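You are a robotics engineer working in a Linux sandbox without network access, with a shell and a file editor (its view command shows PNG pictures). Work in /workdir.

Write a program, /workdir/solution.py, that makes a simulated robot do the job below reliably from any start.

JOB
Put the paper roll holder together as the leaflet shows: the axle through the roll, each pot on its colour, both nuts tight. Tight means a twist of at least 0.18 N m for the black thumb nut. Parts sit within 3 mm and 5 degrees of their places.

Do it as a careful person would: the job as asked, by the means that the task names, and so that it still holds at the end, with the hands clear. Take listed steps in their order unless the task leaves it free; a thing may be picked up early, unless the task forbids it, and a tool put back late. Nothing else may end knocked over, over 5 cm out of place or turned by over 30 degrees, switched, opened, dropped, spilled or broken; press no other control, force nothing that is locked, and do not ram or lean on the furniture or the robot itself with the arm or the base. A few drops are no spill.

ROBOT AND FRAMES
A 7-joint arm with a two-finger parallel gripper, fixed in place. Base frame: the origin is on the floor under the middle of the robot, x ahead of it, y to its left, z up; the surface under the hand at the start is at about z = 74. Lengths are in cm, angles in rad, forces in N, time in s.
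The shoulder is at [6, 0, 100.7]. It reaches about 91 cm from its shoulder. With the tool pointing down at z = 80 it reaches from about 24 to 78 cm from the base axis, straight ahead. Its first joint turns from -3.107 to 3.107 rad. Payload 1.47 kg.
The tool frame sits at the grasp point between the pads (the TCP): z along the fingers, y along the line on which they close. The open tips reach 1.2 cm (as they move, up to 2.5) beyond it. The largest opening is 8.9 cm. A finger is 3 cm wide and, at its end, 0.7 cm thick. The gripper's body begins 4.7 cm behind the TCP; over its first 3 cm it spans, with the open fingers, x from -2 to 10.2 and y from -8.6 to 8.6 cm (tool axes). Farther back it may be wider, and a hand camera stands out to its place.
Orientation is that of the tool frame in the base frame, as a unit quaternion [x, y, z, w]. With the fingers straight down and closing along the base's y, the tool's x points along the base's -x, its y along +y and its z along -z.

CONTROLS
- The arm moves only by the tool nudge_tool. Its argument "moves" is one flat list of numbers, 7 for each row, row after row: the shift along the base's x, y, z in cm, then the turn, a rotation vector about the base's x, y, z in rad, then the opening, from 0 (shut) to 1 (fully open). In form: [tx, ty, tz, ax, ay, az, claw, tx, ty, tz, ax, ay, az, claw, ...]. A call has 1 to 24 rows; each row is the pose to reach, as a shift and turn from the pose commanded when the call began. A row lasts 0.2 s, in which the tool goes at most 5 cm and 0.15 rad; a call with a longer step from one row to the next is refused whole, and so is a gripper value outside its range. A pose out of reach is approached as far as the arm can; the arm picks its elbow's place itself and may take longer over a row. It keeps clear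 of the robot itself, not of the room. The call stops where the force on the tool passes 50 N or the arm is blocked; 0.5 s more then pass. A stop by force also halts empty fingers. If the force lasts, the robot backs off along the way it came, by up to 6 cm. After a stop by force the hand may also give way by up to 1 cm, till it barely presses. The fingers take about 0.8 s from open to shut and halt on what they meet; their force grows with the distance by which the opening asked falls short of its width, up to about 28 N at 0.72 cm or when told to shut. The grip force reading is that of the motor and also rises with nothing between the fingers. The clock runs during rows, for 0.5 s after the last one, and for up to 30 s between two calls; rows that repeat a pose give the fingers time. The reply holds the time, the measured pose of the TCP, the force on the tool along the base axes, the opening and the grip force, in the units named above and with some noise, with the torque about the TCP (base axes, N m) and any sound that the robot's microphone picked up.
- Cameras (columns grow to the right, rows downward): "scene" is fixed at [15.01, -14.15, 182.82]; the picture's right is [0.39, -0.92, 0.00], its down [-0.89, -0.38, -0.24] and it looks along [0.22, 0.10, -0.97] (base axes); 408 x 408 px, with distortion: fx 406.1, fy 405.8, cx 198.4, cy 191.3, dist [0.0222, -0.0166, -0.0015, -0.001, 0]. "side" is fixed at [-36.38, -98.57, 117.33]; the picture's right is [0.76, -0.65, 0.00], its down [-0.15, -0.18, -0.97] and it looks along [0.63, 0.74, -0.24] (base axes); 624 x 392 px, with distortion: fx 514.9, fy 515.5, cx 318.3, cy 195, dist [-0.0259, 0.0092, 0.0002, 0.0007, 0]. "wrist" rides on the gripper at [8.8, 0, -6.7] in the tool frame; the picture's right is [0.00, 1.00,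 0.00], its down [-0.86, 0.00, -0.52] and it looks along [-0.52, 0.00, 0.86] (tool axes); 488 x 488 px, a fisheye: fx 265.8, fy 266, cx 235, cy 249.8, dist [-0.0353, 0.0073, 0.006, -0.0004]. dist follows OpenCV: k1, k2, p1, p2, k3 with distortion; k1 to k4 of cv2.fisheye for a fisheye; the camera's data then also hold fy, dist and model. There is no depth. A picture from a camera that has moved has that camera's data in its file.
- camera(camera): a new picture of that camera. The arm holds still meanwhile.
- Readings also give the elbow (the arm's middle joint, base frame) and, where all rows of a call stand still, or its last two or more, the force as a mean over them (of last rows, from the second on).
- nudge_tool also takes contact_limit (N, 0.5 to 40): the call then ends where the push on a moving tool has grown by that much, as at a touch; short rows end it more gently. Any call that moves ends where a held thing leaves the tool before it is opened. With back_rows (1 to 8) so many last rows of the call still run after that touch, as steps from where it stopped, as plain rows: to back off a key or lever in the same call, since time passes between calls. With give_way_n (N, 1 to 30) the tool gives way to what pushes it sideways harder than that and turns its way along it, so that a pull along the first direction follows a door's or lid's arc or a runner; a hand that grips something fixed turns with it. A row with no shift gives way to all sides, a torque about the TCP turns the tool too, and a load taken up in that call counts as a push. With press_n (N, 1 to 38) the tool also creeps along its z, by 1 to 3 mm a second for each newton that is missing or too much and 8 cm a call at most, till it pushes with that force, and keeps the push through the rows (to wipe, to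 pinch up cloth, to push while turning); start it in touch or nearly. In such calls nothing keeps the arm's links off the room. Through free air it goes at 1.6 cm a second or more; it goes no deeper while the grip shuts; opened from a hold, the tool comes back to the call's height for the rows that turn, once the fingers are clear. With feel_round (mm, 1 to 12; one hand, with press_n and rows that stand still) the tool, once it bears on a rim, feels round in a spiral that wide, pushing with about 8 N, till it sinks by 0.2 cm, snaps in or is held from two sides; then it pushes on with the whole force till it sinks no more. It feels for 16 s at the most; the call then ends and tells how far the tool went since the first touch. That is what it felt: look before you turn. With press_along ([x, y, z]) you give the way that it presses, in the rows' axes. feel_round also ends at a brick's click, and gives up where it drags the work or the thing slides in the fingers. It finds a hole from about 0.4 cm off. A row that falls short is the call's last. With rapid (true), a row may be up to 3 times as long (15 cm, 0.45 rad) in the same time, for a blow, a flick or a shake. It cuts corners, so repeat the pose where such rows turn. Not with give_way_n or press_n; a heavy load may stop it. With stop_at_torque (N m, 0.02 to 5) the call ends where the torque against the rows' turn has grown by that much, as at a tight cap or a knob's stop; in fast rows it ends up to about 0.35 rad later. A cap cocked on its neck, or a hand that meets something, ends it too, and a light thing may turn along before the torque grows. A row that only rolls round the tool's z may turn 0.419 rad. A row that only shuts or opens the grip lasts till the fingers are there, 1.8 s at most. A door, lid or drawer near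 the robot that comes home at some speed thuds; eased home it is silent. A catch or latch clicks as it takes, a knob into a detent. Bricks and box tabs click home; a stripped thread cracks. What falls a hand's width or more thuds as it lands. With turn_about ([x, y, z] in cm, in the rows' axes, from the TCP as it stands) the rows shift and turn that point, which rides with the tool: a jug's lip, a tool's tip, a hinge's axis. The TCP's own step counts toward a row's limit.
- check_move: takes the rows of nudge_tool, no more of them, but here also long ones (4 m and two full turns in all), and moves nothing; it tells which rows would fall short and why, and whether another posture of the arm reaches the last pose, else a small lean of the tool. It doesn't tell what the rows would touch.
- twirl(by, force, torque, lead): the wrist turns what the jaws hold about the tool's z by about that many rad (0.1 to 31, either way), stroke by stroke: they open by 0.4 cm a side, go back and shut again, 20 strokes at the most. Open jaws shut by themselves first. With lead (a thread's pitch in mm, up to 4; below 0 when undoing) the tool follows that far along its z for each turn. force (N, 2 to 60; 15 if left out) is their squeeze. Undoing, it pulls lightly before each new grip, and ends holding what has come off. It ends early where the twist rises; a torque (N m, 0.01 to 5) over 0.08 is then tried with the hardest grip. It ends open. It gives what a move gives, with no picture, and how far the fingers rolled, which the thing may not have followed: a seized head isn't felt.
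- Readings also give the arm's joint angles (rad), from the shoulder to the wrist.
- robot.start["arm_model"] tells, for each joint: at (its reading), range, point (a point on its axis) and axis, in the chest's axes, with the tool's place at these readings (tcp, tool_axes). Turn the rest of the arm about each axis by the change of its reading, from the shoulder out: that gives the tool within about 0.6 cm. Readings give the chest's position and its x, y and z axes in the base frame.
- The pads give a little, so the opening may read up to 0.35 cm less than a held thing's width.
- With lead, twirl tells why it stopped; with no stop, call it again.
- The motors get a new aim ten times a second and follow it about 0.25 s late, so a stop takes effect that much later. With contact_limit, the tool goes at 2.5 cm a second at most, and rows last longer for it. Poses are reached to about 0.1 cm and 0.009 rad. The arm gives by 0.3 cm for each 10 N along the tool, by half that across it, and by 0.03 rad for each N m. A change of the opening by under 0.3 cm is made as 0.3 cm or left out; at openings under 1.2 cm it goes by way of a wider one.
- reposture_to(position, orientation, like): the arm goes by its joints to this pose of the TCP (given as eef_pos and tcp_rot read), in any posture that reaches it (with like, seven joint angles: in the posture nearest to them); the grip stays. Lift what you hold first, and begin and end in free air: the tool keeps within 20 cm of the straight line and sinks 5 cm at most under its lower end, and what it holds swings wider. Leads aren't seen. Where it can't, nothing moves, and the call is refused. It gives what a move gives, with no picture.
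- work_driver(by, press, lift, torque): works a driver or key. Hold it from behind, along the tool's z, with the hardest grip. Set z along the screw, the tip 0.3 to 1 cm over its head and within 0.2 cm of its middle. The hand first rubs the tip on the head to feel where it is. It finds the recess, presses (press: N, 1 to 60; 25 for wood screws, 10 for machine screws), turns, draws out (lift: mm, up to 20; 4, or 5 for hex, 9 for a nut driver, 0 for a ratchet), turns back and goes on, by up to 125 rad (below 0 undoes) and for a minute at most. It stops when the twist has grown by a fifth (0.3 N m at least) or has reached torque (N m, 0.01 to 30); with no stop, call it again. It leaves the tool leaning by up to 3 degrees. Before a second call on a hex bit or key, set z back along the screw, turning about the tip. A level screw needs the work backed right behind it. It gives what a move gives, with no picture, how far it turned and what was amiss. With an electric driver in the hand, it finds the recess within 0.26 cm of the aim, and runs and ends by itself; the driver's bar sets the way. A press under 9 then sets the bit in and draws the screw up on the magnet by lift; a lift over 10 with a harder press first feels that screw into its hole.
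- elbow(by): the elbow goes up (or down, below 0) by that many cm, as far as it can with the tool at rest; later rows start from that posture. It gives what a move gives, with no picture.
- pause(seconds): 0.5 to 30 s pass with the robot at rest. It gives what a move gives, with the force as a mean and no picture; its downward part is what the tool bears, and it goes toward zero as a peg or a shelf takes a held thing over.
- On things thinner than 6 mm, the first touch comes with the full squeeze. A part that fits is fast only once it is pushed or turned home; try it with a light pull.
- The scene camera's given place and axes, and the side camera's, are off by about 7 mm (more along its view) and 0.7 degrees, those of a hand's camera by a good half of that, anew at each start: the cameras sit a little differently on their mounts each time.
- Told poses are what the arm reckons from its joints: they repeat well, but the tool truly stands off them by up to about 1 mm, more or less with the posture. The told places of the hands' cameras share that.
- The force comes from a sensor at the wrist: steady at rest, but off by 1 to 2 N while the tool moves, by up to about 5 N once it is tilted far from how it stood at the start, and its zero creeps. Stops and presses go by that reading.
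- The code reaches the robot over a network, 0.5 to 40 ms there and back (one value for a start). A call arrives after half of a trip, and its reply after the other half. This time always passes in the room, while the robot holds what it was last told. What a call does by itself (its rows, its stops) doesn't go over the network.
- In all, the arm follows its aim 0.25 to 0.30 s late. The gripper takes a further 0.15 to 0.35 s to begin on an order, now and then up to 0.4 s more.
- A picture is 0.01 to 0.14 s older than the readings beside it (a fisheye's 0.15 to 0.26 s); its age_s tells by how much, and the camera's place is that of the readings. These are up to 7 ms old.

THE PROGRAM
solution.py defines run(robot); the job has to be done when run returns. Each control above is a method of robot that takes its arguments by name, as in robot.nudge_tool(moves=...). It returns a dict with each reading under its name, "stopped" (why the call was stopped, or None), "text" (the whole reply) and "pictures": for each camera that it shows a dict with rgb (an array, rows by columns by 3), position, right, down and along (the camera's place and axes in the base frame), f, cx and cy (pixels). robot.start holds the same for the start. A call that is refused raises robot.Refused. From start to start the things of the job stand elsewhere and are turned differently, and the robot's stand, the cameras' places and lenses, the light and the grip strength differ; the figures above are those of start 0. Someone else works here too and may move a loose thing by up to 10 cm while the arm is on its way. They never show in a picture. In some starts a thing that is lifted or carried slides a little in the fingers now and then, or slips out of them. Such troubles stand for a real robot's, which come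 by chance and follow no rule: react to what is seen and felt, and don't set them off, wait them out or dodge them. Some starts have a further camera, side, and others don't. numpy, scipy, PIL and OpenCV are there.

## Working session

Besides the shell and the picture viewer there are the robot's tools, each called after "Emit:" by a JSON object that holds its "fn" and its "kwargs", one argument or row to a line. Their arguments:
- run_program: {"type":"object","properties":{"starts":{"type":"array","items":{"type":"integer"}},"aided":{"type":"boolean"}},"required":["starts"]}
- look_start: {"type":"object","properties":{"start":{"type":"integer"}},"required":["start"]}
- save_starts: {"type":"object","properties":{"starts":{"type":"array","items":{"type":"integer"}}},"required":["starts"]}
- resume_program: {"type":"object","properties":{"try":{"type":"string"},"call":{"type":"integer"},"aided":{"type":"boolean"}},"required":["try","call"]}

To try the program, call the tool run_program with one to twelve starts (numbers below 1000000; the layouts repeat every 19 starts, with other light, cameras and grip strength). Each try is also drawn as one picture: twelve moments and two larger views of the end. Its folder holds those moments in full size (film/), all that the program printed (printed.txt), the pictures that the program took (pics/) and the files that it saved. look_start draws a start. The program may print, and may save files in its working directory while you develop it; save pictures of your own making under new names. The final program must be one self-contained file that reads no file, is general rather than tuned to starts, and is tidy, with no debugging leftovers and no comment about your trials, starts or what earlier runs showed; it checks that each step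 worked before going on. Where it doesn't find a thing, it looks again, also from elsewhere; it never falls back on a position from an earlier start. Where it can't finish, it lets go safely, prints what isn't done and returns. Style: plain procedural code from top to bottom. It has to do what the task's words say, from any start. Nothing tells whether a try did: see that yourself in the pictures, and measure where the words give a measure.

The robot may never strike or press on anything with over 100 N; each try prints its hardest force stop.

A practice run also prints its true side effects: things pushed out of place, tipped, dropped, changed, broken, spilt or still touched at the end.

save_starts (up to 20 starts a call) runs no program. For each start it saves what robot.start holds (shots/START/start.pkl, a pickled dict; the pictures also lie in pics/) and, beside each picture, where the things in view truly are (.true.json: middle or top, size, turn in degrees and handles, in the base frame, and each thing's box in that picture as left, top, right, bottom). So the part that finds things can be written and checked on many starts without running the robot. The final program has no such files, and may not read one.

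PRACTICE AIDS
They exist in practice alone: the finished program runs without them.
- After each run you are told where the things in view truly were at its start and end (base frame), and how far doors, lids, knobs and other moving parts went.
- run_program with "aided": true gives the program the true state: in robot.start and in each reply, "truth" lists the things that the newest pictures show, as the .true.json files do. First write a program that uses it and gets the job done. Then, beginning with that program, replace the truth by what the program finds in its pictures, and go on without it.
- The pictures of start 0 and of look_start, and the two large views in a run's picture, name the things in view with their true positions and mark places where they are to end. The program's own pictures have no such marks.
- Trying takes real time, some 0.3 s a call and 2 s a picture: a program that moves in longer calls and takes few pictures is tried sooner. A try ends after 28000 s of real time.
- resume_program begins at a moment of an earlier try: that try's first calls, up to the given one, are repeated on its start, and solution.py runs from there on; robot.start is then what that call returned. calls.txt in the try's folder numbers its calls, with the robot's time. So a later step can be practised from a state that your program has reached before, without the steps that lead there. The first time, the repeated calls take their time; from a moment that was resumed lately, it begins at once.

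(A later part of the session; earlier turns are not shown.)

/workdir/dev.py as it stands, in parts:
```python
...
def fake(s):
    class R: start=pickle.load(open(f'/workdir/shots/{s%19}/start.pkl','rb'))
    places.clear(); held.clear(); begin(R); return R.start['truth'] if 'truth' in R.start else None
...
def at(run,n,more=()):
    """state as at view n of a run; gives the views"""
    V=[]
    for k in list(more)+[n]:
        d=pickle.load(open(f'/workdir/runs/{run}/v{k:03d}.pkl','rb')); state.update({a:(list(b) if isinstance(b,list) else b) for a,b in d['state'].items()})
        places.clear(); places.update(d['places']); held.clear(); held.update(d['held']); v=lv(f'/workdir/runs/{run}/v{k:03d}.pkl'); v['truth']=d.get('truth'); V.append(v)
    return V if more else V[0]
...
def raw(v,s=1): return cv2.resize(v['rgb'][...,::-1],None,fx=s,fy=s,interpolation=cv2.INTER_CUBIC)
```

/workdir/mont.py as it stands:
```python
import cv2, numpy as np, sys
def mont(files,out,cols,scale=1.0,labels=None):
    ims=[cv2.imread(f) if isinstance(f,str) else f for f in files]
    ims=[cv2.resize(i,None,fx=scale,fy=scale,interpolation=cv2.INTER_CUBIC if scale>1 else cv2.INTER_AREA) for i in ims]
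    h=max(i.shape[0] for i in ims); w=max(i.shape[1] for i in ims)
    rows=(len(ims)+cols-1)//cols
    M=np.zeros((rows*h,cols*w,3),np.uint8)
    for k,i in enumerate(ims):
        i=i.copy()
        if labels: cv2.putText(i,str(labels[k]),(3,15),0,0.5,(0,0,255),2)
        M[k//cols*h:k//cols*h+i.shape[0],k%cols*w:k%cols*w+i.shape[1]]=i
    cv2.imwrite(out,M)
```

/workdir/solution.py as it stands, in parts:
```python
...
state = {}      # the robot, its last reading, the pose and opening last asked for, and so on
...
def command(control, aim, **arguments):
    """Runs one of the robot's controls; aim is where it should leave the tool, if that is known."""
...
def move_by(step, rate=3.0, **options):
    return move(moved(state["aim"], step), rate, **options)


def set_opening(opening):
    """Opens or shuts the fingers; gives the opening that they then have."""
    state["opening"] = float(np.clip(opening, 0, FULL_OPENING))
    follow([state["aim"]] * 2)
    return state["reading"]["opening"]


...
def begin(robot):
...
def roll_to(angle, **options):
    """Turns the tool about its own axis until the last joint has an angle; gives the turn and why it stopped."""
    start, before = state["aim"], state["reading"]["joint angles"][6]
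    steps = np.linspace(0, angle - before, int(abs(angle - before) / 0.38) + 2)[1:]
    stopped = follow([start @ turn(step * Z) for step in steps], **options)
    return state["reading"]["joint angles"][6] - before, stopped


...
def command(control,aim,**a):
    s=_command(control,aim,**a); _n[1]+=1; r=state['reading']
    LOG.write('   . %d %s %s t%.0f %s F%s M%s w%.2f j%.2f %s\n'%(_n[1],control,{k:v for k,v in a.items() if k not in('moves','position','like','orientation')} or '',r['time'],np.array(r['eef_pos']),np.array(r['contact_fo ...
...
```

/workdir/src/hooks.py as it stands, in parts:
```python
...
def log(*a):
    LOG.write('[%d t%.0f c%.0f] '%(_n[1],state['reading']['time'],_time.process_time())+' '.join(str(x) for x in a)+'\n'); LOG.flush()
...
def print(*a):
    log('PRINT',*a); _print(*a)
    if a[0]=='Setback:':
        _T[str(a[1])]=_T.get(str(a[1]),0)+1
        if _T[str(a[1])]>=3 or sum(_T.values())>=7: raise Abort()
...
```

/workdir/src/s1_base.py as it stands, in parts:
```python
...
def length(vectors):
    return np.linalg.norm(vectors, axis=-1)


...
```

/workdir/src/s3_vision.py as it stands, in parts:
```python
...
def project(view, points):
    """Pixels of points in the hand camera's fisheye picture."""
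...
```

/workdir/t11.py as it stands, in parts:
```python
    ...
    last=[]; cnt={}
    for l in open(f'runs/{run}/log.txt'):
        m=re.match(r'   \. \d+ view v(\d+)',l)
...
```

```bash
cd /workdir; L(){ grep -v '^   \. ' runs/$1/log.txt | cut -c1-170 | grep -v 'recheck base True'; }; L 018_start57 | awk '/^\[741/,0' | grep -v regauge | head -70; sed -n '/^\[645/,/^\[668/p' runs/018_start57/log.txt | cut -c1-200
```

```text
[741 t1144 c318] free_turn (np.float64(-2.7), np.float64(-0.5))
[746 t1151 c318] brought first nut [53.78  4.83 80.65] hd163 lean0
[748 t1154 c318] lower short 0.08
[748 t1154 c318] sink True
[752 t1158 c318] screw_down first nut
[752 t1158 c319] free_turn (np.float64(-2.7), np.float64(-0.5))
[842 t1300 c319] ==== STEP first nut
[849 t1307 c321] measure first nut True 0.93 [53.72  4.78 78.16] yaw15.9 tilt0.0 ERR[ 0.02 -0.02  0.16] y-144.0 t0
[849 t1307 c321] DONE first nut
[849 t1307 c321] ==== STEP second nut
[859 t1321 c323] measure second nut True 0.89 [ 30.68 -28.98  76.48] yaw-55.7 tilt0.0 ERR[-0.02  0.02  0.08] y-43.0 t180
[859 t1321 c323] rearrange second nut
[859 t1321 c323] pick second nut 2.76 [0.  0.  2.1] [ 30.68 -28.98  78.58] hd-56 lean0
[876 t1342 c324] brought second nut [ 42.65 -29.24  78.89] hd-46 lean0
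[878 t1345 c324] lower short -0.29
[878 t1345 c324] release
[880 t1348 c324] ==== STEP second nut
[890 t1358 c326] measure second nut True 0.89 [ 42.68 -29.24  76.48] yaw127.8 tilt0.0 ERR[ 0.08 -0.04  0.08] y-34.0 t180
[890 t1358 c326] rearrange second nut
[890 t1358 c326] pick second nut 2.76 [0.  0.  2.1] [ 42.68 -29.24  78.58] hd-37 lean0
[907 t1377 c328] brought second nut [ 42.6  -29.17  78.86] hd-46 lean0
[909 t1380 c328] lower short -0.27
[909 t1380 c328] release
[911 t1383 c328] ==== STEP second nut
[921 t1393 c329] measure second nut True 0.90 [ 42.67 -29.24  76.48] yaw152.2 tilt0.0 ERR[-0.03 -0.04  0.08] y-43.0 t180
[921 t1393 c329] rearrange second nut
[921 t1393 c330] pick second nut 2.76 [0.  0.  2.1] [ 42.67 -29.24  78.58] hd-43 lean0
[938 t1412 c331] brought second nut [ 42.68 -29.24  78.84] hd-46 lean0
[940 t1415 c331] lower short -0.27
[940 t1415 c331] release
[942 t1418 c331] ==== STEP second nut
[952 t1428 c333] measure second nut True 0.83 [ 42.68 -29.22  76.49] yaw49.8 tilt0.0 ERR[-0.02 -0.02  0.09] y-47.0 t180
[952 t1428 c333] rearrange second nut
[952 t1428 c333] pick second nut 2.76 [0.  0.  2.1] [ 42.68 -29.22  78.59] hd-40 lean0
[969 t1447 c334] brought second nut [ 42.59 -29.16  78.9 ] hd-46 lean0
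[971 t1450 c334] lower short -0.27
[971 t1450 c334] release
[973 t1453 c334] ==== STEP second nut
[983 t1462 c336] measure second nut True 0.85 [ 42.64 -29.22  76.48] yaw42.8 tilt0.0 ERR[ 0.04 -0.02  0.08] y-54.0 t180
[983 t1462 c336] rearrange second nut
[983 t1462 c336] pick second nut 2.76 [0.  0.  2.1] [ 42.64 -29.22  78.58] hd-32 lean0
[1000 t1481 c338] brought second nut [ 42.62 -29.19  78.85] hd-46 lean0
[1002 t1484 c338] lower short -0.25
[1002 t1484 c338] release
[1004 t1487 c338] ==== STEP second nut
[1014 t1497 c339] measure second nut True 0.82 [ 42.66 -29.23  76.49] yaw12.0 tilt0.0 ERR[-0.04 -0.03  0.09] y-68.0 t180
[1014 t1497 c339] rearrange second nut
[1014 t1497 c339] pick second nut 2.76 [0.  0.  2.1] [ 42.66 -29.23  78.59] hd-33 lean0
[1031 t1516 c341] brought second nut [ 42.63 -29.18  78.88] hd-46 lean0
[1033 t1519 c341] lower short -0.27
[1033 t1519 c341] release
[1035 t1522 c341] ABORT step ['first nut', 'second nut']
[1035 t1522 c341] free_hand
[1035 t1522 c341] inspect
[1048 t1538 c343] ABORT step ['first nut', 'second nut']
[1048 t1538 c343] ABORT
[645 t1026 c309]  regauge second nut [0.03 0.03 2.01] ERR[0.03 0.02 0.07] y-48.0 t180
[645 t1026 c309] free_turn (np.float64(-2.7), np.float64(-0.5))
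   . 646 nudge_tool  t1028 [ 40.78 -38.73  83.78] F[-0.5  0.2  0.3] M[-0.03 -0.07 -0.02] w2.81 j0.04 
   . 647 reposture_to  t1030 [ 52.72 -18.01  83.76] F[-0.4  0.2  0.7] M[-0.02 -0.07 -0.02] w2.81 j-1.34 
   . 648 reposture_to  t1033 [53.73  4.93 83.67] F[-0.4  0.3  0.6] M[-0.04 -0.06 -0.02] w2.81 j-2.73 
   . 649 nudge_tool  t1033 [53.75  4.93 83.51] F[-0.4  0.1  0.6] M[-0.01 -0.06 -0.01] w2.81 j-2.72 
   . 651 view v121
[651 t1034 c310]  regauge second nut [0.01 0.05 2.  ] ERR[0.03 0.06 0.07] y166.0 t180
[651 t1034 c310]  recheck base True [41.51 14.25 76.3 ] yaw-2.3 tilt0.1 ERR[0.01 0.05 0.2 ] y-2.0 t0
   . 652 nudge_tool  t1036 [53.75  4.91 83.47] F[-0.4  0.3  0.6] M[-0.04 -0.06 -0.01] w2.81 j-2.72 
[652 t1036 c310] brought second nut [53.74  4.9  80.64] hd163 lean0
   . 653 nudge_tool {'contact_limit': 5} t1037 [53.69  4.89 81.47] F[-0.5  0.3  0.6] M[-0.04 -0.08 -0.02] w2.81 j-2.72 
   . 654 nudge_tool {'contact_limit': 5} t1039 [53.72  4.91 80.36] F[-0.1  0.   0.6] M[-0.02 -0.06 -0.01] w2.81 j-2.72 
[654 t1039 c310] lower short -0.28
[654 t1039 c310] sink True
   . 655 nudge_tool {'stop_at_torque': 0.12} t1041 [53.73  4.92 80.34] F[-0.6  0.4  0.4] M[-0.05 -0.08 -0.02] w2.81 j-0.62 
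   . 656 nudge_tool  t1042 [53.74  4.91 80.37] F[-0.6  0.2  0.5] M[-0.03 -0.09 -0.01] w2.81 j-0.62 
   . 657 nudge_tool  t1042 [53.75  4.9  80.46] F[-0.4  0.1  0.5] M[-0.02 -0.07 -0.02] w2.81 j-0.62 
   . 658 nudge_tool  t1043 [53.75  4.9  80.46] F[-0.6  0.2  0.5] M[-0.02 -0.09 -0.02] w2.81 j-0.62 
   . 659 nudge_tool  t1044 [53.73  4.89 80.57] F[-0.7  0.1  0.6] M[-0.02 -0.1  -0.02] w2.81 j-0.62 
   . 660 nudge_tool  t1044 [53.74  4.9  80.56] F[-0.6  0.1  0.6] M[-0.02 -0.1  -0.02] w2.81 j-0.62 
   . 661 nudge_tool  t1045 [53.73  4.87 80.65] F[-0.6  0.1  0.5] M[-0.02 -0.09 -0.02] w2.81 j-0.62 
   . 662 nudge_tool  t1046 [53.74  4.88 80.65] F[-0.6  0.2  0.5] M[-0.03 -0.09 -0.02] w2.81 j-0.62 
   . 663 nudge_tool  t1047 [53.72  4.9  80.76] F[-0.6  0.2  0.5] M[-0.03 -0.09 -0.02] w2.81 j-0.62 
   . 664 nudge_tool  t1048 [53.72  4.9  80.76] F[-0.5  0.1  0.5] M[-0.02 -0.07 -0.02] w2.81 j-0.62 
   . 665 nudge_tool  t1049 [53.76  4.87 83.5 ] F[-0.7  0.2  0.5] M[-0.03 -0.09 -0.03] w2.81 j-0.60 
[665 t1049 c310] free_turn (np.float64(-2.7), np.float64(-0.5))
   . 666 reposture_to  t1053 [53.8   4.87 83.51] F[-0.4  0.2  1.1] M[-0.03 -0.07 -0.02] w2.81 j-2.73 
   . 668 view v122
[668 t1054 c311]  regauge second nut [0.01 0.04 2.01] ERR[0.06 0.01 0.07] y166.0 t180
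```

```bash
cd /workdir; grep -l 't180' runs/*/log.txt; for r in $(grep -l 'nut.*t1[78][0-9]' runs/*/log.txt); do echo == $r; grep -v '^   \. ' $r | grep -E 'nut|lower short|sink' | awk '/STEP (first|second) nut/,0' | grep -E 'measure|lower|sink|PRINT|DONE|screw' | cut -c1-140 | head -24; done | head -220
```

```text
runs/015_start22/log.txt
runs/015_start28/log.txt
runs/015_start29/log.txt
runs/016_start40/log.txt
runs/016_start43/log.txt
runs/016_start46/log.txt
runs/016_start47/log.txt
runs/016_start50/log.txt
runs/017_start10/log.txt
runs/017_start14/log.txt
runs/017_start17/log.txt
runs/017_start18/log.txt
runs/017_start7/log.txt
runs/018_start32/log.txt
runs/018_start34/log.txt
runs/018_start49/log.txt
runs/018_start5/log.txt
runs/018_start57/log.txt
runs/018_start58/log.txt
runs/018_start60/log.txt
runs/018_start61/log.txt
runs/018_start65/log.txt
== runs/018_start34/log.txt
[474 t763 c241] measure first nut True 0.94 [ 33.48 -18.31  76.45] yaw11.8 tilt0.0 ERR[ 0.08 -0.01  0.05] y-123.0 t0
[492 t790 c246] PRINT Setback: the first nut does not catch the thread
[499 t802 c249] lower short -0.35
[531 t862 c273] measure second nut True 0.76 [ 37.55 -36.01  75.74] yaw133.5 tilt90.0 ERR[-0.15  0.29 -0.66] y-151.0 t0
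[531 t862 c278] PRINT Setback: there is no room to take hold of the second nut
[552 t903 c282] measure first nut False 0.00 [ 37.48 -35.94  77.08] yaw119.4 tilt30.1
[583 t973 c324] measure first nut False 0.00 [26.29 -5.3  74.5 ] yaw86.1 tilt124.9
[619 t1072 c375] measure first nut False 0.11 [61.44 16.89 75.36] yaw8.4 tilt90.0
[631 t1094 c386] measure first nut False 0.17 [ 52.36 -13.5   74.63] yaw-5.9 tilt0.0
[666 t1172 c470] measure first nut False 0.00 [ 26.09 -33.38  75.61] yaw-144.2 tilt63.3
[679 t1197 c479] measure first nut False 0.00 [22.66 34.39 75.41] yaw-60.4 tilt69.9
[692 t1221 c486] measure first nut False 0.00 [ 25.17 -25.62  75.36] yaw128.0 tilt90.0
[692 t1221 c486] PRINT Setback: the first nut is not to be seen
[712 t1258 c492] measure second nut True 0.85 [ 37.75 -36.33  76.45] yaw13.6 tilt0.0 ERR[ 0.05 -0.03  0.05] y-151.0 t0
[732 t1286 c494] lower short 0.10
[732 t1286 c494] sink True
[735 t1291 c494] screw_down second nut
[782 t1394 c496] measure second nut True 0.85 [39.51 -8.9  78.1 ] yaw-45.2 tilt0.0 ERR[ 0.01 -0.    0.1 ] y18.0 t0
[782 t1394 c496] DONE second nut
[827 t1512 c561] measure first nut False 0.06 [ 52.37 -13.5   74.63] yaw-1.7 tilt0.0
[838 t1535 c567] measure first nut False 0.42 [26.47 10.51 75.36] yaw89.9 tilt90.0
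[871 t1603 c638] measure first nut False 0.00 [22.37 34.9  75.49] yaw115.4 tilt111.6
[884 t1628 c645] measure first nut False 0.03 [ 26.16 -33.09  75.15] yaw-158.1 tilt61.1
[897 t1651 c653] measure first nut False 0.00 [23.14 32.41 75.36] yaw88.3 tilt90.0
== runs/018_start49/log.txt
[607 t1110 c417] measure second nut True 0.55 [53.1  -4.99 74.77] yaw100.8 tilt12.4 ERR[-0.    0.01  0.17] y19.0 t180
[628 t1144 c420] lower short -0.33
[640 t1157 c423] measure second nut True 0.79 [47.57 11.51 76.45] yaw133.0 tilt0.0 ERR[0.07 0.01 0.05] y107.0 t180
[659 t1185 c425] lower short -0.28
[659 t1185 c425] sink True
[677 t1210 c427] lower short -0.26
[677 t1210 c427] sink True
[695 t1236 c428] lower short -0.29
[695 t1236 c428] sink True
[706 t1248 c428] PRINT Setback: the second nut does not catch the thread
[712 t1257 c429] lower short -0.27
[733 t1284 c435] measure first nut True 0.84 [54.84  2.59 76.56] yaw82.3 tilt8.3 ERR[ 0.04 -0.01  0.16] y150.0 t0
[752 t1315 c439] PRINT Setback: the first nut does not catch the thread
[760 t1328 c440] lower short -0.25
[780 t1353 c444] measure second nut True 0.85 [47.48 11.52 76.45] yaw144.8 tilt0.0 ERR[-0.02  0.02  0.05] y109.0 t180
[799 t1377 c445] lower short -0.28
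[799 t1377 c445] sink True
[817 t1402 c446] lower short -0.30
[817 t1402 c446] sink True
[835 t1428 c447] lower short -0.30
[835 t1428 c447] sink True
[846 t1440 c447] PRINT Setback: the second nut does not catch the thread
[852 t1450 c448] lower short -0.32
[873 t1477 c452] measure first nut True 0.82 [61.49 13.45 76.45] yaw90.6 tilt0.0 ERR[-0.01 -0.05  0.05] y76.0 t0
== runs/018_start5/log.txt
[509 t834 c408] measure first nut False 0.00 [24.69 28.44 75.33] yaw-119.1 tilt106.8
[526 t887 c440] measure first nut True 0.52 [42.29 20.37 77.99] yaw66.3 tilt76.0 ERR[ 5.39 54.67  1.59] y-54.0 t0
[526 t887 c440] PRINT Setback: there is no room to take hold of the first nut
[543 t912 c451] measure second nut False 0.00 [ 26.19 -23.48  75.39] yaw-109.3 tilt90.0
[566 t964 c469] measure second nut True 0.83 [ 27.67 -37.13  74.79] yaw102.9 tilt0.0 ERR[-0.13 -0.03  0.19] y-31.0 t180
[572 t972 c469] PRINT Setback: the second nut has moved
[592 t998 c478] measure first nut False 0.00 [42.29 20.37 77.99] yaw66.3 tilt76.0
[616 t1054 c509] measure first nut False 0.00 [ 38.66 -12.01  75.39] yaw74.0 tilt90.0
[626 t1070 c517] measure first nut False 0.00 [ 47.49 -11.53  75.39] yaw131.3 tilt90.0
[649 t1125 c545] measure first nut False 0.26 [50.28 22.97 75.51] yaw-5.1 tilt51.7
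[696 t1232 c631] measure first nut True 0.95 [ 36.9  -34.36  76.65] yaw120.1 tilt0.0 ERR[-0.   -0.06  0.25] y-54.0 t0
[716 t1257 c633] lower short 0.16
[716 t1257 c633] sink True
[719 t1262 c633] screw_down first nut
[766 t1363 c635] measure first nut True 0.81 [51.46 -5.8  78.18] yaw-8.6 tilt0.0 ERR[-0.04 -0.    0.18] y122.0 t0
[766 t1363 c635] DONE first nut
[777 t1379 c637] measure second nut True 0.86 [ 27.72 -37.13  74.84] yaw117.0 tilt0.0 ERR[-0.08 -0.03  0.24] y-31.0 t180
[783 t1388 c637] PRINT Setback: the second nut has moved
[805 t1416 c642] measure second nut True 0.71 [ 27.75 -37.17  74.67] yaw40.2 tilt0.0 ERR[-0.05 -0.07  0.07] y-31.0 t180
[811 t1426 c642] PRINT Setback: the second nut has moved
== runs/018_start57/log.txt
[586 t936 c286] measure first nut True 0.92 [ 27.09 -12.12  76.48] yaw58.3 tilt0.0 ERR[-0.01 -0.02  0.08] y-133.0 t0
[609 t971 c295] lower short -0.25
[632 t1004 c308] measure second nut True 0.61 [ 40.84 -38.77  74.67] yaw9.2 tilt0.0 ERR[0.04 0.03 0.07] y-48.0 t180
[654 t1039 c310] lower short -0.28
[654 t1039 c310] sink True
[671 t1058 c311] lower short -0.32
[671 t1058 c311] sink True
[688 t1077 c312] lower short -0.28
[688 t1077 c312] sink True
[699 t1087 c312] PRINT Setback: the second nut does not catch the thread
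[707 t1099 c313] lower short -0.30
[728 t1127 c316] measure first nut True 0.88 [ 49.12 -29.71  76.48] yaw99.2 tilt0.0 ERR[ 0.02 -0.01  0.08] y33.0 t0
[748 t1154 c318] lower short 0.08
[748 t1154 c318] sink True
[752 t1158 c318] screw_down first nut
[849 t1307 c321] measure first nut True 0.93 [53.72  4.78 78.16] yaw15.9 tilt0.0 ERR[ 0.02 -0.02  0.16] y-144.0 t0
[849 t1307 c321] DONE first nut
[859 t1321 c323] measure second nut True 0.89 [ 30.68 -28.98  76.48] yaw-55.7 tilt0.0 ERR[-0.02  0.02  0.08] y-43.0 t180
[878 t1345 c324] lower short -0.29
[890 t1358 c326] measure second nut True 0.89 [ 42.68 -29.24  76.48] yaw127.8 tilt0.0 ERR[ 0.08 -0.04  0.08] y-34.0 t180
[909 t1380 c328] lower short -0.27
[921 t1393 c329] measure second nut True 0.90 [ 42.67 -29.24  76.48] yaw152.2 tilt0.0 ERR[-0.03 -0.04  0.08] y-43.0 t180
[940 t1415 c331] lower short -0.27
[952 t1428 c333] measure second nut True 0.83 [ 42.68 -29.22  76.49] yaw49.8 tilt0.0 ERR[-0.02 -0.02  0.09] y-47.0 t180
```

```bash
cd /workdir; cat > t21.py <<'E'
from dev import *
ims=[]
def vat(run,call): return [int(l.split('view v')[1]) for l in open(f'runs/{run}/log.txt') if 'view v' in l and int(l.split()[1])<=call][-1]
def crop(v,p,s,size=360):
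    u=project(v,np.array(p,float)); im=raw(v,s); im=cv2.getRectSubPix(im,(size,size),tuple(float(x) for x in (u+.5)*s-.5))
    return (255*(im/255.)**0.55).astype(np.uint8)
for run,calls in (('018_start57',(586,599,728,741)),('018_start57',(632,645,859,890)),('018_start49',(640,659,733,873))):
    fake(int(run.split('start')[1])); row=[]
    for call in calls:
        v=at(run,vat(run,call)); T=[t for t in v['truth'] if 'nut' in t['name']]
        t=min(T,key=lambda t:length(np.array(t['centre'])-v['tool'][:3,3]))
        im=crop(v,t['centre'],7); cv2.putText(im,'%d t%s'%(call,t['tilt']),(5,20),0,0.7,(0,0,255),2); row.append(im)
    ims.append(np.hstack(row))
cv2.imwrite('v/a.png',np.vstack(ims))
print([t for t in v['truth'] if 'nut' in t['name']])
E
python3 t21.py
```

```text
[{'name': 'black thumb nut', 'centre': [61.5, 13.5, 76.4], 'size': [2.8, 2.8, 1.3], 'yaw': 76.0, 'tilt': 0, 'foot_top_z': [75.8, 77.1]}, {'name': 'black thumb nut', 'centre': [51.8, 5.9, 76.4], 'size': [2.8, 2.8, 1.3], 'yaw': 110.0, 'tilt': 180, 'foot_top_z': [75.8, 77.1]}]
```

View /workdir/v/a.png

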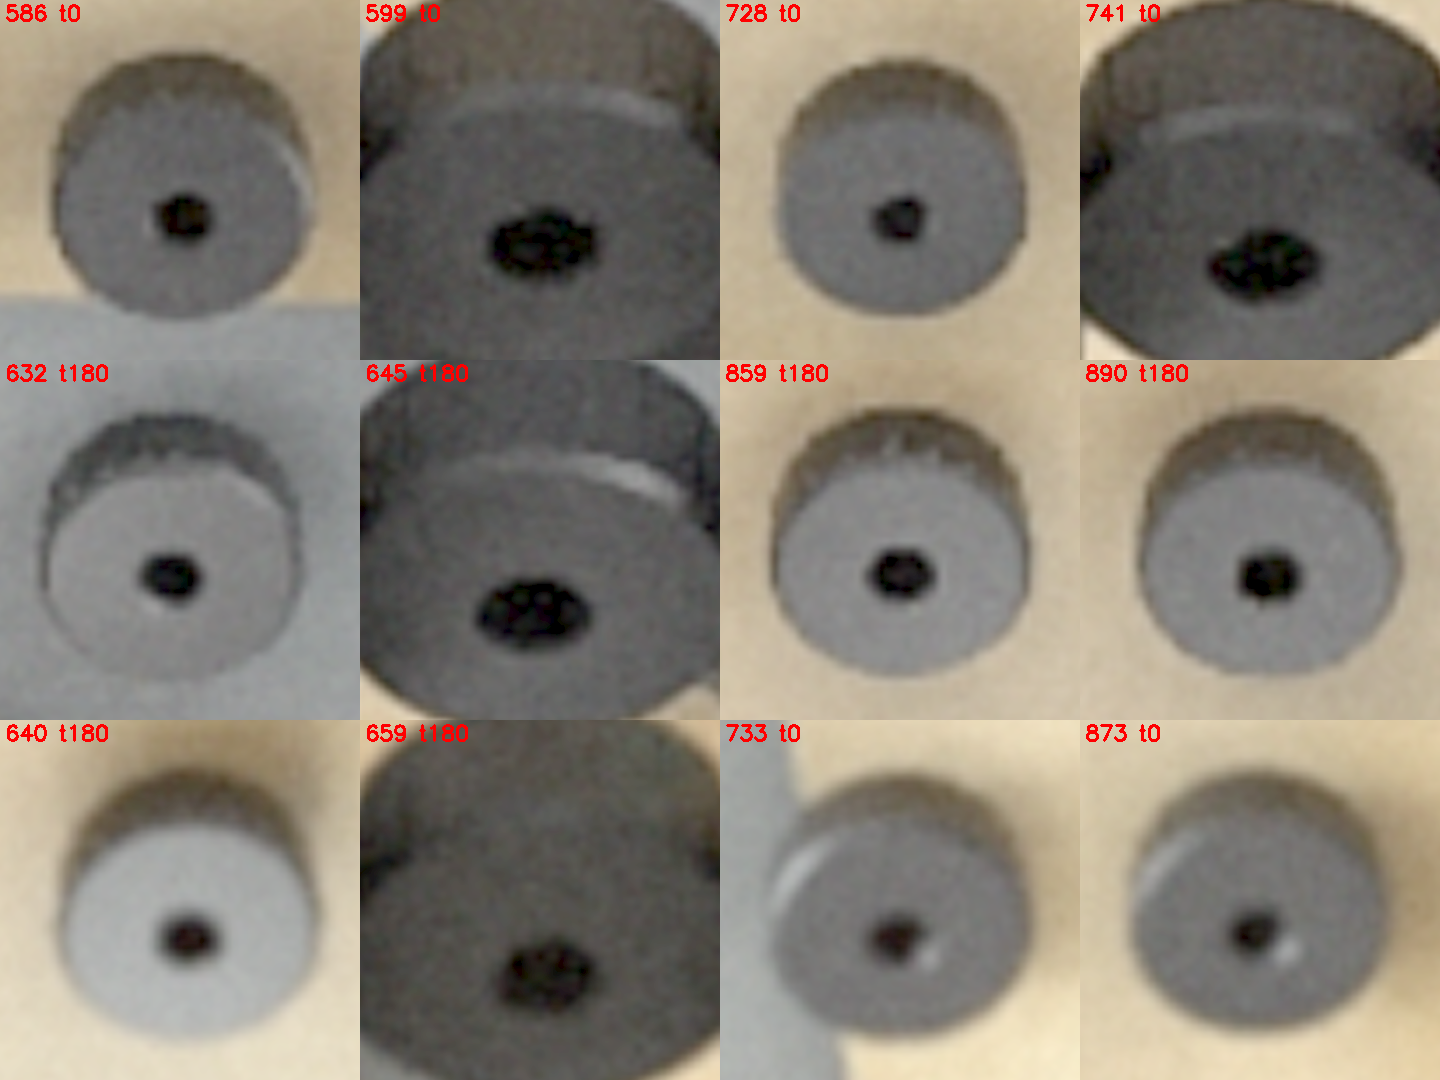

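```bash
cd /workdir; sed -n '650,657p' runs/018_start57/calls.txt | cut -c1-150; cat src/mlib.py | head -60; sed -n '/^\[746/,/^\[849/p' runs/018_start57/log.txt | cut -c1-250 | head -30; sed -n '/^\[746/,/^\[849/p' runs/018_start57/log.txt | cut -c1-450 | tail -22
```

```text
650 1033.4 s nudge_tool
651 1034.4 s pause
652 1034.5 s camera
653 1035.7 s nudge_tool
654 1037.3 s nudge_tool
655 1039.0 s nudge_tool
656 1040.8 s nudge_tool
657 1041.5 s nudge_tool

np.set_printoptions(precision=2,suppress=True,linewidth=200)
import pickle
def tr(n,k=0): return [t for t in state['truth'] if n in t['name']][k]
def tp(t,dz=0): return shift(*t['centre'])@shift(z=dz)@turn(np.radians(t['yaw'])*Z)
def say(tag):
    r=state['reading']; print(tag,'t%.0f'%r['time'],np.array(r['eef_pos']),'F',np.array(r['contact_force']),'M',np.array(r['moment']),'w',r['opening'],r['gripper_force'],r['stopped'],flush=True)
LOG=open('log.txt','w')
_command=command
def command(control,aim,**a):
    s=_command(control,aim,**a); LOG.write('%s %s\n   %s\n'%(control,{k:v for k,v in a.items() if k!='moves'},state['reading']['text'].replace('\n',' | '))); LOG.flush(); return s
def snap(n):
    command('pause',state['aim'],seconds=0.5)
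    r=state['robot'].camera(camera='wrist'); d=dict(r); d.update({k:v for k,v in state['reading'].items() if k not in d}); pickle.dump(d,open(n+'.pkl','wb'))
    return r
def mgo(p):
    ok=travel(p)
    if not ok: say('TRAVEL FAILED'); print(p)
def setup(robot):
    begin(robot); state['truth']=robot.start['truth']
    places['base']=tp(tr('holder base')); places['base'][2,3]=76.3
    for c in RECESS_X: places[c+' pot']=tp(tr(c))
    for k in (0,1): places[CHEEKS[k]]=tp(tr('cheek',k)); places[NUTS[k]]=tp(tr('nut',k))
    places['roll']=tp(tr('paper roll')); places['axle']=tp(tr('axle')); places['bar']=tp(tr('guide bar'))
    places['leaflet']=shift(places['base'][0,3]+25,places['base'][1,3],74)
    places['parts board']=between(places[CHEEKS[0]],places[CHEEKS[1]],.5)@shift(7.5,0,0)@turn(PI/2*Z); places['parts board'][2,3]=75.8
    places['roll board']=places['axle']@shift(0,1,-1.8)
def take(name,g,w):
    set_opening(w); mgo(moved(g,7*Z)); snap(name+'_pre'); move(g,1.5,contact_limit=10); say('down'); set_opening(0); say('shut')
    held[name]=inverse(state['aim'])@places.pop(name)
def drop(name,w):
    places[name]=state['aim']@held.pop(name); set_opening(w); say('open'); move_by(7*Z); snap(name+'_done')
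def insert(name,goal,depth,feel=3):
    g=goal@inverse(held[name]); mgo(moved(g,(depth+3)*Z)); move(moved(g,(depth+.6)*Z)); snap(name+'_hover'); say('hover %s'%g[:3,3])
    s=move(moved(g,-0.3*Z),0.3,contact_limit=5); say('touch')
    if tool_pose()[2,3]>g[2,3]+0.3:
        follow([state['aim']]*3,press_n=12,feel_round=feel); say('feel'); print(state['reading']['text'][:400])
    snap(name+'_in')
def T(x,y,z,yaw): return shift(x,y,z)@turn(np.radians(yaw)*Z)
def regrip(name,key):
    r=snap(name+'_held'); exp=state['aim']@held[name]
    t=min([t for t in r['truth'] if key in t['name']],key=lambda t:length(np.array(t['centre'])-exp[:3,3]))
    d=np.array(t['centre'])-exp[:3,3]; print('  slid',d,t['yaw'],t['tilt'])
    if length(d)>0.25: held[name]=inverse(state['aim'])@moved(exp,d)
def setup9(robot):
    begin(robot); state['opening']=robot.start['opening']
    B=places['base']=T(41.35,13.5,76.3,-90)
    for c in RECESS_X: places[c+' pot']=B@shift(RECESS_X[c],RECESS_Y,1.8)
    places.update({'first cheek':T(35.5,-10.7,78.9,-91),'second cheek':T(46.5,-10.9,78.9,-91),'roll':T(41.3,53.3,78,-5),'axle':T(40.5,45.1,77.6,-5),'bar':T(39.9,38.1,77.1,-5),
      'first nut':T(32.3,-17.4,76.45,0),'second nut':T(34.1,-6,76.45,0),'leaflet':T(69.7,12,74,3),'roll board':T(40.6,46.1,75.8,-5),'parts board':T(40.3,-18.3,75.8,-1)})
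    return B
[746 t1151 c318] brought first nut [53.78  4.83 80.65] hd163 lean0
   . 747 nudge_tool {'contact_limit': 5} t1153 [53.77  4.8  81.51] F[-0.2 -0.3  0.5] M[ 0.05 -0.03 -0.02] w2.81 j-2.73 
   . 748 nudge_tool {'contact_limit': 5} t1154 [53.8   4.86 80.73] F[ 0.1 -0.2  1. ] M[-0.02 -0.02 -0.04] w2.81 j-2.73 stopped in row 5: the force on the tool changed by as much as was asked; the commanded pose now lies on the row's line, as far alon
[748 t1154 c318] lower short 0.08
[748 t1154 c318] sink True
   . 749 nudge_tool {'stop_at_torque': 0.12} t1156 [53.75  4.85 80.7 ] F[-2.5 -0.3 -1.4] M[-0.01 -0.02 -0.03] w2.81 j-0.59 
   . 750 nudge_tool  t1157 [53.75  4.86 80.7 ] F[-2.7 -0.4 -1.3] M[-0.08 -0.05 -0.05] w2.81 j-0.59 
   . 751 nudge_tool  t1158 [53.75  4.86 80.7 ] F[-2.6 -0.3 -4.1] M[-0.12 -0.07 -0.05] w2.81 j-0.59 
   . 752 nudge_tool  t1158 [53.75  4.86 80.7 ] F[-3.7 -0.8 -2.1] M[-0.12 -0.03 -0.05] w2.81 j-0.59 
[752 t1158 c318] screw_down first nut
[752 t1158 c319] free_turn (np.float64(-2.7), np.float64(-0.5))
   . 753 nudge_tool  t1161 [53.75  4.86 80.7 ] F[-0.1 -0.1  0.4] M[ 0.02 -0.01 -0.02] w3.76 j-0.59 
   . 754 nudge_tool {'contact_limit': 3} t1162 [53.73  4.86 80.7 ] F[-0.3  0.   0.4] M[ 0.   -0.04 -0.03] w3.76 j-0.59 
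   . 755 nudge_tool  t1163 [53.72  4.91 80.8 ] F[-0.2  0.2  0.6] M[-0.02 -0.02 -0.02] w3.76 j-2.59 
   . 756 nudge_tool  t1165 [53.73  4.86 80.81] F[-0.4 -0.5  0.7] M[ 0.04 -0.03  0.  ] w2.76 j-2.59 
   . 757 nudge_tool {'stop_at_torque': 0.12} t1166 [53.73  4.86 80.77] F[-0.3  0.2  0.4] M[ 0.03 -0.02 -0.03] w2.76 j-0.60 
   . 758 nudge_tool  t1168 [53.73  4.86 80.77] F[-0.2  0.   0.3] M[-0.01 -0.03 -0.02] w3.76 j-0.60 
   . 759 nudge_tool {'contact_limit': 3} t1169 [53.73  4.86 80.77] F[-0.2  0.   0.5] M[ 0.01 -0.03 -0.02] w3.76 j-0.60 
   . 760 nudge_tool  t1170 [53.8   4.87 80.77] F[ 0.  -0.1  0.3] M[ 0.01  0.   -0.02] w3.76 j-2.59 
   . 761 nudge_tool  t1172 [53.8   4.87 80.77] F[-0.1 -0.1  0.7] M[ 0.   -0.01 -0.02] w2.76 j-2.59 
   . 762 nudge_tool {'stop_at_torque': 0.12} t1174 [53.71  4.85 80.77] F[-3.4 -0.4  1.4] M[-0.04 -0.04  0.01] w2.76 j-0.60 
   . 763 nudge_tool  t1175 [53.81  4.87 80.75] F[-0.3  0.   0.6] M[ 0.   -0.04 -0.02] w3.80 j-0.61 
   . 764 nudge_tool {'contact_limit': 3} t1176 [53.81  4.87 80.76] F[-0.2  0.1  0.5] M[-0.02 -0.03 -0.02] w3.80 j-0.61 
   . 765 nudge_tool  t1178 [53.79  4.8  80.73] F[-0.2  0.   0.5] M[ 0.   -0.02 -0.02] w3.80 j-2.59 
   . 766 nudge_tool  t1179 [53.78  4.84 80.73] F[-0.2  0.   0.4] M[ 0.01 -0.03 -0.01] w2.81 j-2.59 
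   . 767 nudge_tool {'stop_at_torque': 0.12} t1181 [53.73  4.82 80.7 ] F[-2.8 -0.4  0.6] M[-0.01 -0.04  0.  ] w2.81 j-0.61 
   . 768 nudge_tool  t1182 [53.8   4.87 80.69] F[-0.3  0.   0.5] M[ 0.   -0.04 -0.02] w3.76 j-0.61 
   . 769 nudge_tool {'contact_limit': 3} t1183 [53.81  4.87 80.7 ] F[-0.3  0.   0.4] M[ 0.   -0.04 -0.02] w3.76 j-0.61 
   . 770 nudge_tool  t1184 [53.77  4.93 80.69] F[-0.4  0.1  0.4] M[-0.02 -0.05 -0.03] w3.76 j-2.60 
   . 771 nudge_tool  t1186 [53.78  4.87 80.69] F[-0.5 -0.7  0.5] M[-0.02 -0.02 -0.02] w2.76 j-2.60 
   . 828 nudge_tool  t1268 [53.78  4.8  80.37] F[-0.5 -0.1  0.6] M[ 0.02 -0.08 -0.03] w3.76 j-0.61 
   . 829 nudge_tool {'contact_limit': 3} t1269 [53.78  4.8  80.37] F[-0.5 -0.1  0.6] M[ 0.01 -0.08 -0.03] w3.76 j-0.61 
   . 830 nudge_tool  t1271 [53.76  4.92 80.37] F[-0.9  0.   0.3] M[ 0.01 -0.13 -0.02] w3.76 j-2.60 
   . 831 nudge_tool  t1272 [53.74  4.78 80.37] F[-1.1 -1.8  0.9] M[ 0.02 -0.1  -0.03] w2.76 j-2.60 
   . 832 nudge_tool {'stop_at_torque': 0.12} t1274 [53.72  4.78 80.34] F[-3.4 -1.2  1.2] M[ 0.02 -0.09 -0.03] w2.76 j-0.59 
   . 833 nudge_tool  t1276 [53.76  4.8  80.36] F[-0.5 -0.1  0.5] M[ 0.01 -0.08 -0.03] w3.76 j-0.60 
   . 834 nudge_tool {'contact_limit': 3} t1276 [53.76  4.8  80.35] F[-0.7 -0.2  0.5] M[ 0.02 -0.11 -0.04] w3.76 j-0.60 
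   . 835 nudge_tool  t1278 [53.79  4.88 80.34] F[-0.5  0.2  0.4] M[-0.03 -0.08 -0.03] w3.76 j-2.60 
   . 836 nudge_tool  t1279 [53.78  4.77 80.33] F[-1.7 -2.6  0.9] M[ 0.01 -0.07 -0.04] w2.81 j-2.60 
   . 837 nudge_tool {'stop_at_torque': 0.12} t1281 [53.83  4.9  80.31] F[2.3 0.2 0.5] M[ 0.12 -0.04 -0.1 ] w2.76 j-0.84 stopped in row 6: the torque grew by the amount asked; the commanded pose is now the measured one
   . 838 nudge_tool  t1282 [53.76  4.78 80.32] F[-0.6 -0.4  0.4] M[ 0.05 -0.09 -0.03] w3.80 j-0.84 
   . 839 nudge_tool  t1284 [53.73  4.88 80.28] F[-0.5 -0.2  0.3] M[ 0.02 -0.08 -0.03] w3.80 j-1.55 
   . 840 twirl {'by': 1.2, 'lead': 1.0, 'torque': 0.27} t1297 [53.73  4.77 80.29] F[-0.6 -0.2  0.5] M[ 0.02 -0.09 -0.04] w4.16 j-1.07 the twist at the wrist rose to the torque asked for || ingers rolled: 0.192 | strokes: 2 | stopped: the twist at the wrist rose to the torque asked for
   . 841 nudge_tool  t1298 [53.73  4.77 80.29] F[-0.7 -0.2  0.5] M[ 0.02 -0.1  -0.03] w3.76 j-1.07 
   . 842 nudge_tool  t1300 [53.72  4.78 86.27] F[-0.7 -0.2  0.5] M[ 0.03 -0.11 -0.03] w3.76 j-1.05 
[842 t1300 c319] ==== STEP first nut
   . 843 nudge_tool  t1301 [53.7   4.76 88.42] F[-0.6 -0.3  0.5] M[ 0.03 -0.1  -0.03] w3.76 j-1.04 
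   . 844 reposture_to  t1302 [54.75  6.3  88.99] F[-0.5 -0.7  0.5] M[ 0.07 -0.08 -0.04] w3.76 j-0.92 
   . 846 view v132
   . 847 reposture_to  t1306 [54.61  3.39 88.97] F[-0.6 -0.4  0.5] M[ 0.05 -0.09 -0.03] w3.76 j1.11 
   . 849 view v133
[849 t1307 c320]  recheck base True [41.54 14.1  76.3 ] yaw-2.6 tilt0.0 ERR[ 0.04 -0.    0.2 ] y-3.0 t0
```

```bash
cd /workdir; cat > src/x1.py <<'E'

np.set_printoptions(precision=2,suppress=True,linewidth=200)
def say(tag):
    r=state['reading']; print(tag,'t%.0f'%r['time'],np.array(r['eef_pos']),'F',np.array(r['contact_force']),'M',np.array(r['moment']),'w',r['opening'],'j%.2f'%r['joint angles'][6],(r['stopped'] or '')[:50],flush=True)
def nut():
    r=state['robot'].camera(camera='wrist'); print('   nut',[(t['centre'],t['yaw'],t['tilt']) for t in r['truth'] if 'nut' in t['name']])
def pull(n=6):
    for _ in range(n): move_by(0.05*Z); say('  pull')
    move_by(-0.05*n*Z,0.1,contact_limit=4)
def run(robot):
    robot.start['pictures']=robot.camera(camera='wrist')['pictures']
    begin(robot); state['opening']=0
    say('start'); nut()
    for k in range(8):
        s=move_by(-0.1*Z,0.1,contact_limit=4); say('down')
        if s: break
    nut()
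    roll_to(-0.6,stop_at_torque=0.12); say('rolled'); pull(); nut()
    roll_to(-2.7,stop_at_torque=0.12); say('rolled back'); pull(); nut()
    move_by(0.3*Z)
    roll_to(2.7,stop_at_torque=0.12); say('rolled high'); pull(); nut()
    set_opening(3.76); say('open'); nut()
    command('twirl',None,by=12,lead=1,torque=0.2); say('twirl'); print(state['reading']['text'][-300:]); nut()
E
cat src/s[1-9]_*.py src/x1.py > solution.py
```

```text
(no output)
```

Emit:
{"fn": "resume_program", "kwargs": {
  "try": "018_start57",
  "call": 655,
  "aided": true
}}

```text
start 57: the program ran to its end; ended at 1122 s after 43 calls; force stops 0; side effects: none; picture: runs/019_start57/film.png
truly, at the start (base frame, cm): roll holder base middle [41.5, 14.2, 76.1], turned -2.0 degrees; slotted holder cheek middle [35.0, -14.5, 78.9], turned -91.0 degrees; slotted holder cheek middle [46.0, -14.8, 78.9], turned -91.0 degrees; green crayon pot middle [32.8, -23.1, 78.6], turned 158.0 degrees; red crayon pot middle [40.4, -26.3, 78.6], turned -16.0 degrees; blue crayon pot middle [53.9, -31.4, 78.6], turned -171.0 degrees; yellow crayon pot middle [61.1, -15.5, 76.5], turned -93.0 degrees; drawing paper roll middle [41.0, 49.8, 78.0], turned -7.0 degrees; wooden roll axle middle [40.0, 41.7, 77.6], turned -7.0 degrees; paper guide bar middle [39.2, 34.7, 77.1], turned -7.0 degrees; black thumb nut middle [27.1, -12.1, 76.4], turned -133.0 degrees; black thumb nut middle [40.8, -38.8, 74.6], turned -48.0 degrees; holder parts board middle [39.8, -22.2, 74.9], turned -91.0 degrees; paper roll holder leaflet middle [70.0, 13.5, 87.3], turned -88.0 degrees
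truly, at the end (base frame, cm): roll holder base middle [41.5, 14.2, 76.1], turned -2.0 degrees; slotted holder cheek middle [29.5, 14.7, 79.1], turned -2.0 degrees; slotted holder cheek middle [53.5, 13.7, 79.1], turned 178.0 degrees; green crayon pot middle [45.3, 21.7, 78.1], turned -133.0 degrees; red crayon pot middle [31.4, 22.3, 78.1], turned 77.0 degrees; blue crayon pot middle [52.4, 21.4, 78.1], turned -112.0 degrees; yellow crayon pot middle [38.4, 21.9, 78.1], turned -101.0 degrees; drawing paper roll middle [41.5, 14.2, 81.0], turned -2.0 degrees; wooden roll axle middle [41.5, 14.2, 81.2], turned -2.0 degrees; paper guide bar middle [41.2, 5.4, 76.9], turned -2.0 degrees; black thumb nut middle [49.1, -29.7, 76.4], turned 33.0 degrees; black thumb nut middle [53.7, 4.8, 78.0], turned -104.0 degrees; paper roll holder leaflet middle [70.0, 13.5, 87.3], turned -88.0 degrees; holder parts board middle [39.8, -22.2, 74.9], turned -91.0 degrees; paper roll board middle [40.1, 42.7, 75.6], turned -97.0 degrees
9 [53.79  4.85 79.9 ] F [-2.9  0.2  8.5] M [-0.07 -0.11  0.01] w 2.76 j-0.72 
  pull t1050 [53.79  4.85 79.9 ] F [-1.8  0.2  6.4] M [-0.07 -0.13  0.01] w 2.76 j-0.72 
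  pull t1051 [53.79  4.85 79.9 ] F [-1.8  0.1  6.5] M [-0.05 -0.12  0.01] w 2.76 j-0.72 
  pull t1052 [53.79  4.85 79.9 ] F [-0.7  0.2  4.3] M [-0.05 -0.14  0.  ] w 2.76 j-0.72 
  pull t1052 [53.79  4.85 79.9 ] F [-0.8  0.3  4.5] M [-0.05 -0.14  0.  ] w 2.76 j-0.72 
   nut [([49.1, -29.7, 76.4], 33.0, 0), ([53.8, 4.9, 78.1], 53.0, 180)]
rolled back t1055 [53.77  4.88 79.93] F [ 0.7 -0.5  2.2] M [-0.03 -0.12 -0.02] w 2.76 j-2.58 
  pull t1056 [53.78  4.88 79.93] F [0.5 0.  1.1] M [-0.03 -0.09 -0.02] w 2.76 j-2.58 
  pull t1057 [53.78  4.88 79.94] F [0.1 0.  1. ] M [-0.02 -0.09 -0.02] w 2.76 j-2.58 
  pull t1058 [53.76  4.88 80.03] F [0.  0.  0.4] M [-0.01 -0.08 -0.01] w 2.76 j-2.58 
  pull t1058 [53.76  4.88 80.04] F [-0.3  0.3  0.6] M [-0.05 -0.08 -0.02] w 2.76 j-2.58 
  pull t1059 [53.77  4.88 80.13] F [-0.4  0.   0.5] M [ 0.   -0.07 -0.02] w 2.76 j-2.58 
  pull t1060 [53.77  4.88 80.13] F [-0.4  0.1  0.7] M [-0.01 -0.07 -0.02] w 2.76 j-2.58 
   nut [([49.1, -29.7, 76.4], 33.0, 0), ([53.7, 4.9, 78.1], 167.0, 179)]
rolled high t1065 [53.78  4.91 80.26] F [1.2 1.2 0.2] M [ 0.   -0.11 -0.02] w 2.76 j2.34 
  pull t1066 [53.77  4.91 80.26] F [1.8 1.3 0.3] M [ 0.03 -0.1  -0.02] w 2.76 j2.34 
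  pull t1067 [53.78  4.9  80.33] F [0.6 0.8 0. ] M [ 0.02 -0.11 -0.02] w 2.76 j2.34 
  pull t1067 [53.79  4.9  80.35] F [0.2 0.5 0.1] M [ 0.   -0.1  -0.03] w 2.76 j2.34 
  pull t1068 [53.79  4.9  80.35] F [0.  0.1 0.4] M [ 0.02 -0.1  -0.02] w 2.76 j2.34 
  pull t1069 [53.78  4.9  80.42] F [-0.2  0.2  0.3] M [ 0.   -0.07 -0.03] w 2.76 j2.34 
  pull t1070 [53.78  4.9  80.42] F [-0.4  0.1  0.5] M [ 0.   -0.08 -0.02] w 2.76 j2.34 
   nut [([49.1, -29.7, 76.4], 33.0, 0), ([53.7, 4.8, 78.4], -136.0, 179)]
open t1072 [53.78  4.93 80.18] F [-0.5  0.   0.6] M [ 0.   -0.07 -0.02] w 3.76 j2.34 
   nut [([49.1, -29.7, 76.4], 33.0, 0), ([53.7, 4.9, 78.0], -136.0, 180)]
twirl t1122 [53.75  4.9  80.21] F [-0.3  0.   0.4] M [ 0.   -0.03 -0.02] w 4.16 j1.93 
 0.06, 0.47]
moment: [0.0, -0.03, -0.02]
opening: 4.16
gripper_force: 0.0
joint angles: [0.574, 0.333, -0.482, 2.178, 0.251, 0.696, 1.93]
elbow: [19.1, 5.49, 126.9]
chest position: [0.01, -0.01, 100.68]
chest axes: [[1.0, 0.0, 0.0], [0.0, 1.0, 0.0], [0.0, 0.0, 1.0]]
fingers rolled: 12.008
strokes: 5
   nut [([49.1, -29.7, 76.4], 33.0, 0), ([53.7, 4.8, 78.0], -104.0, 180)]
```

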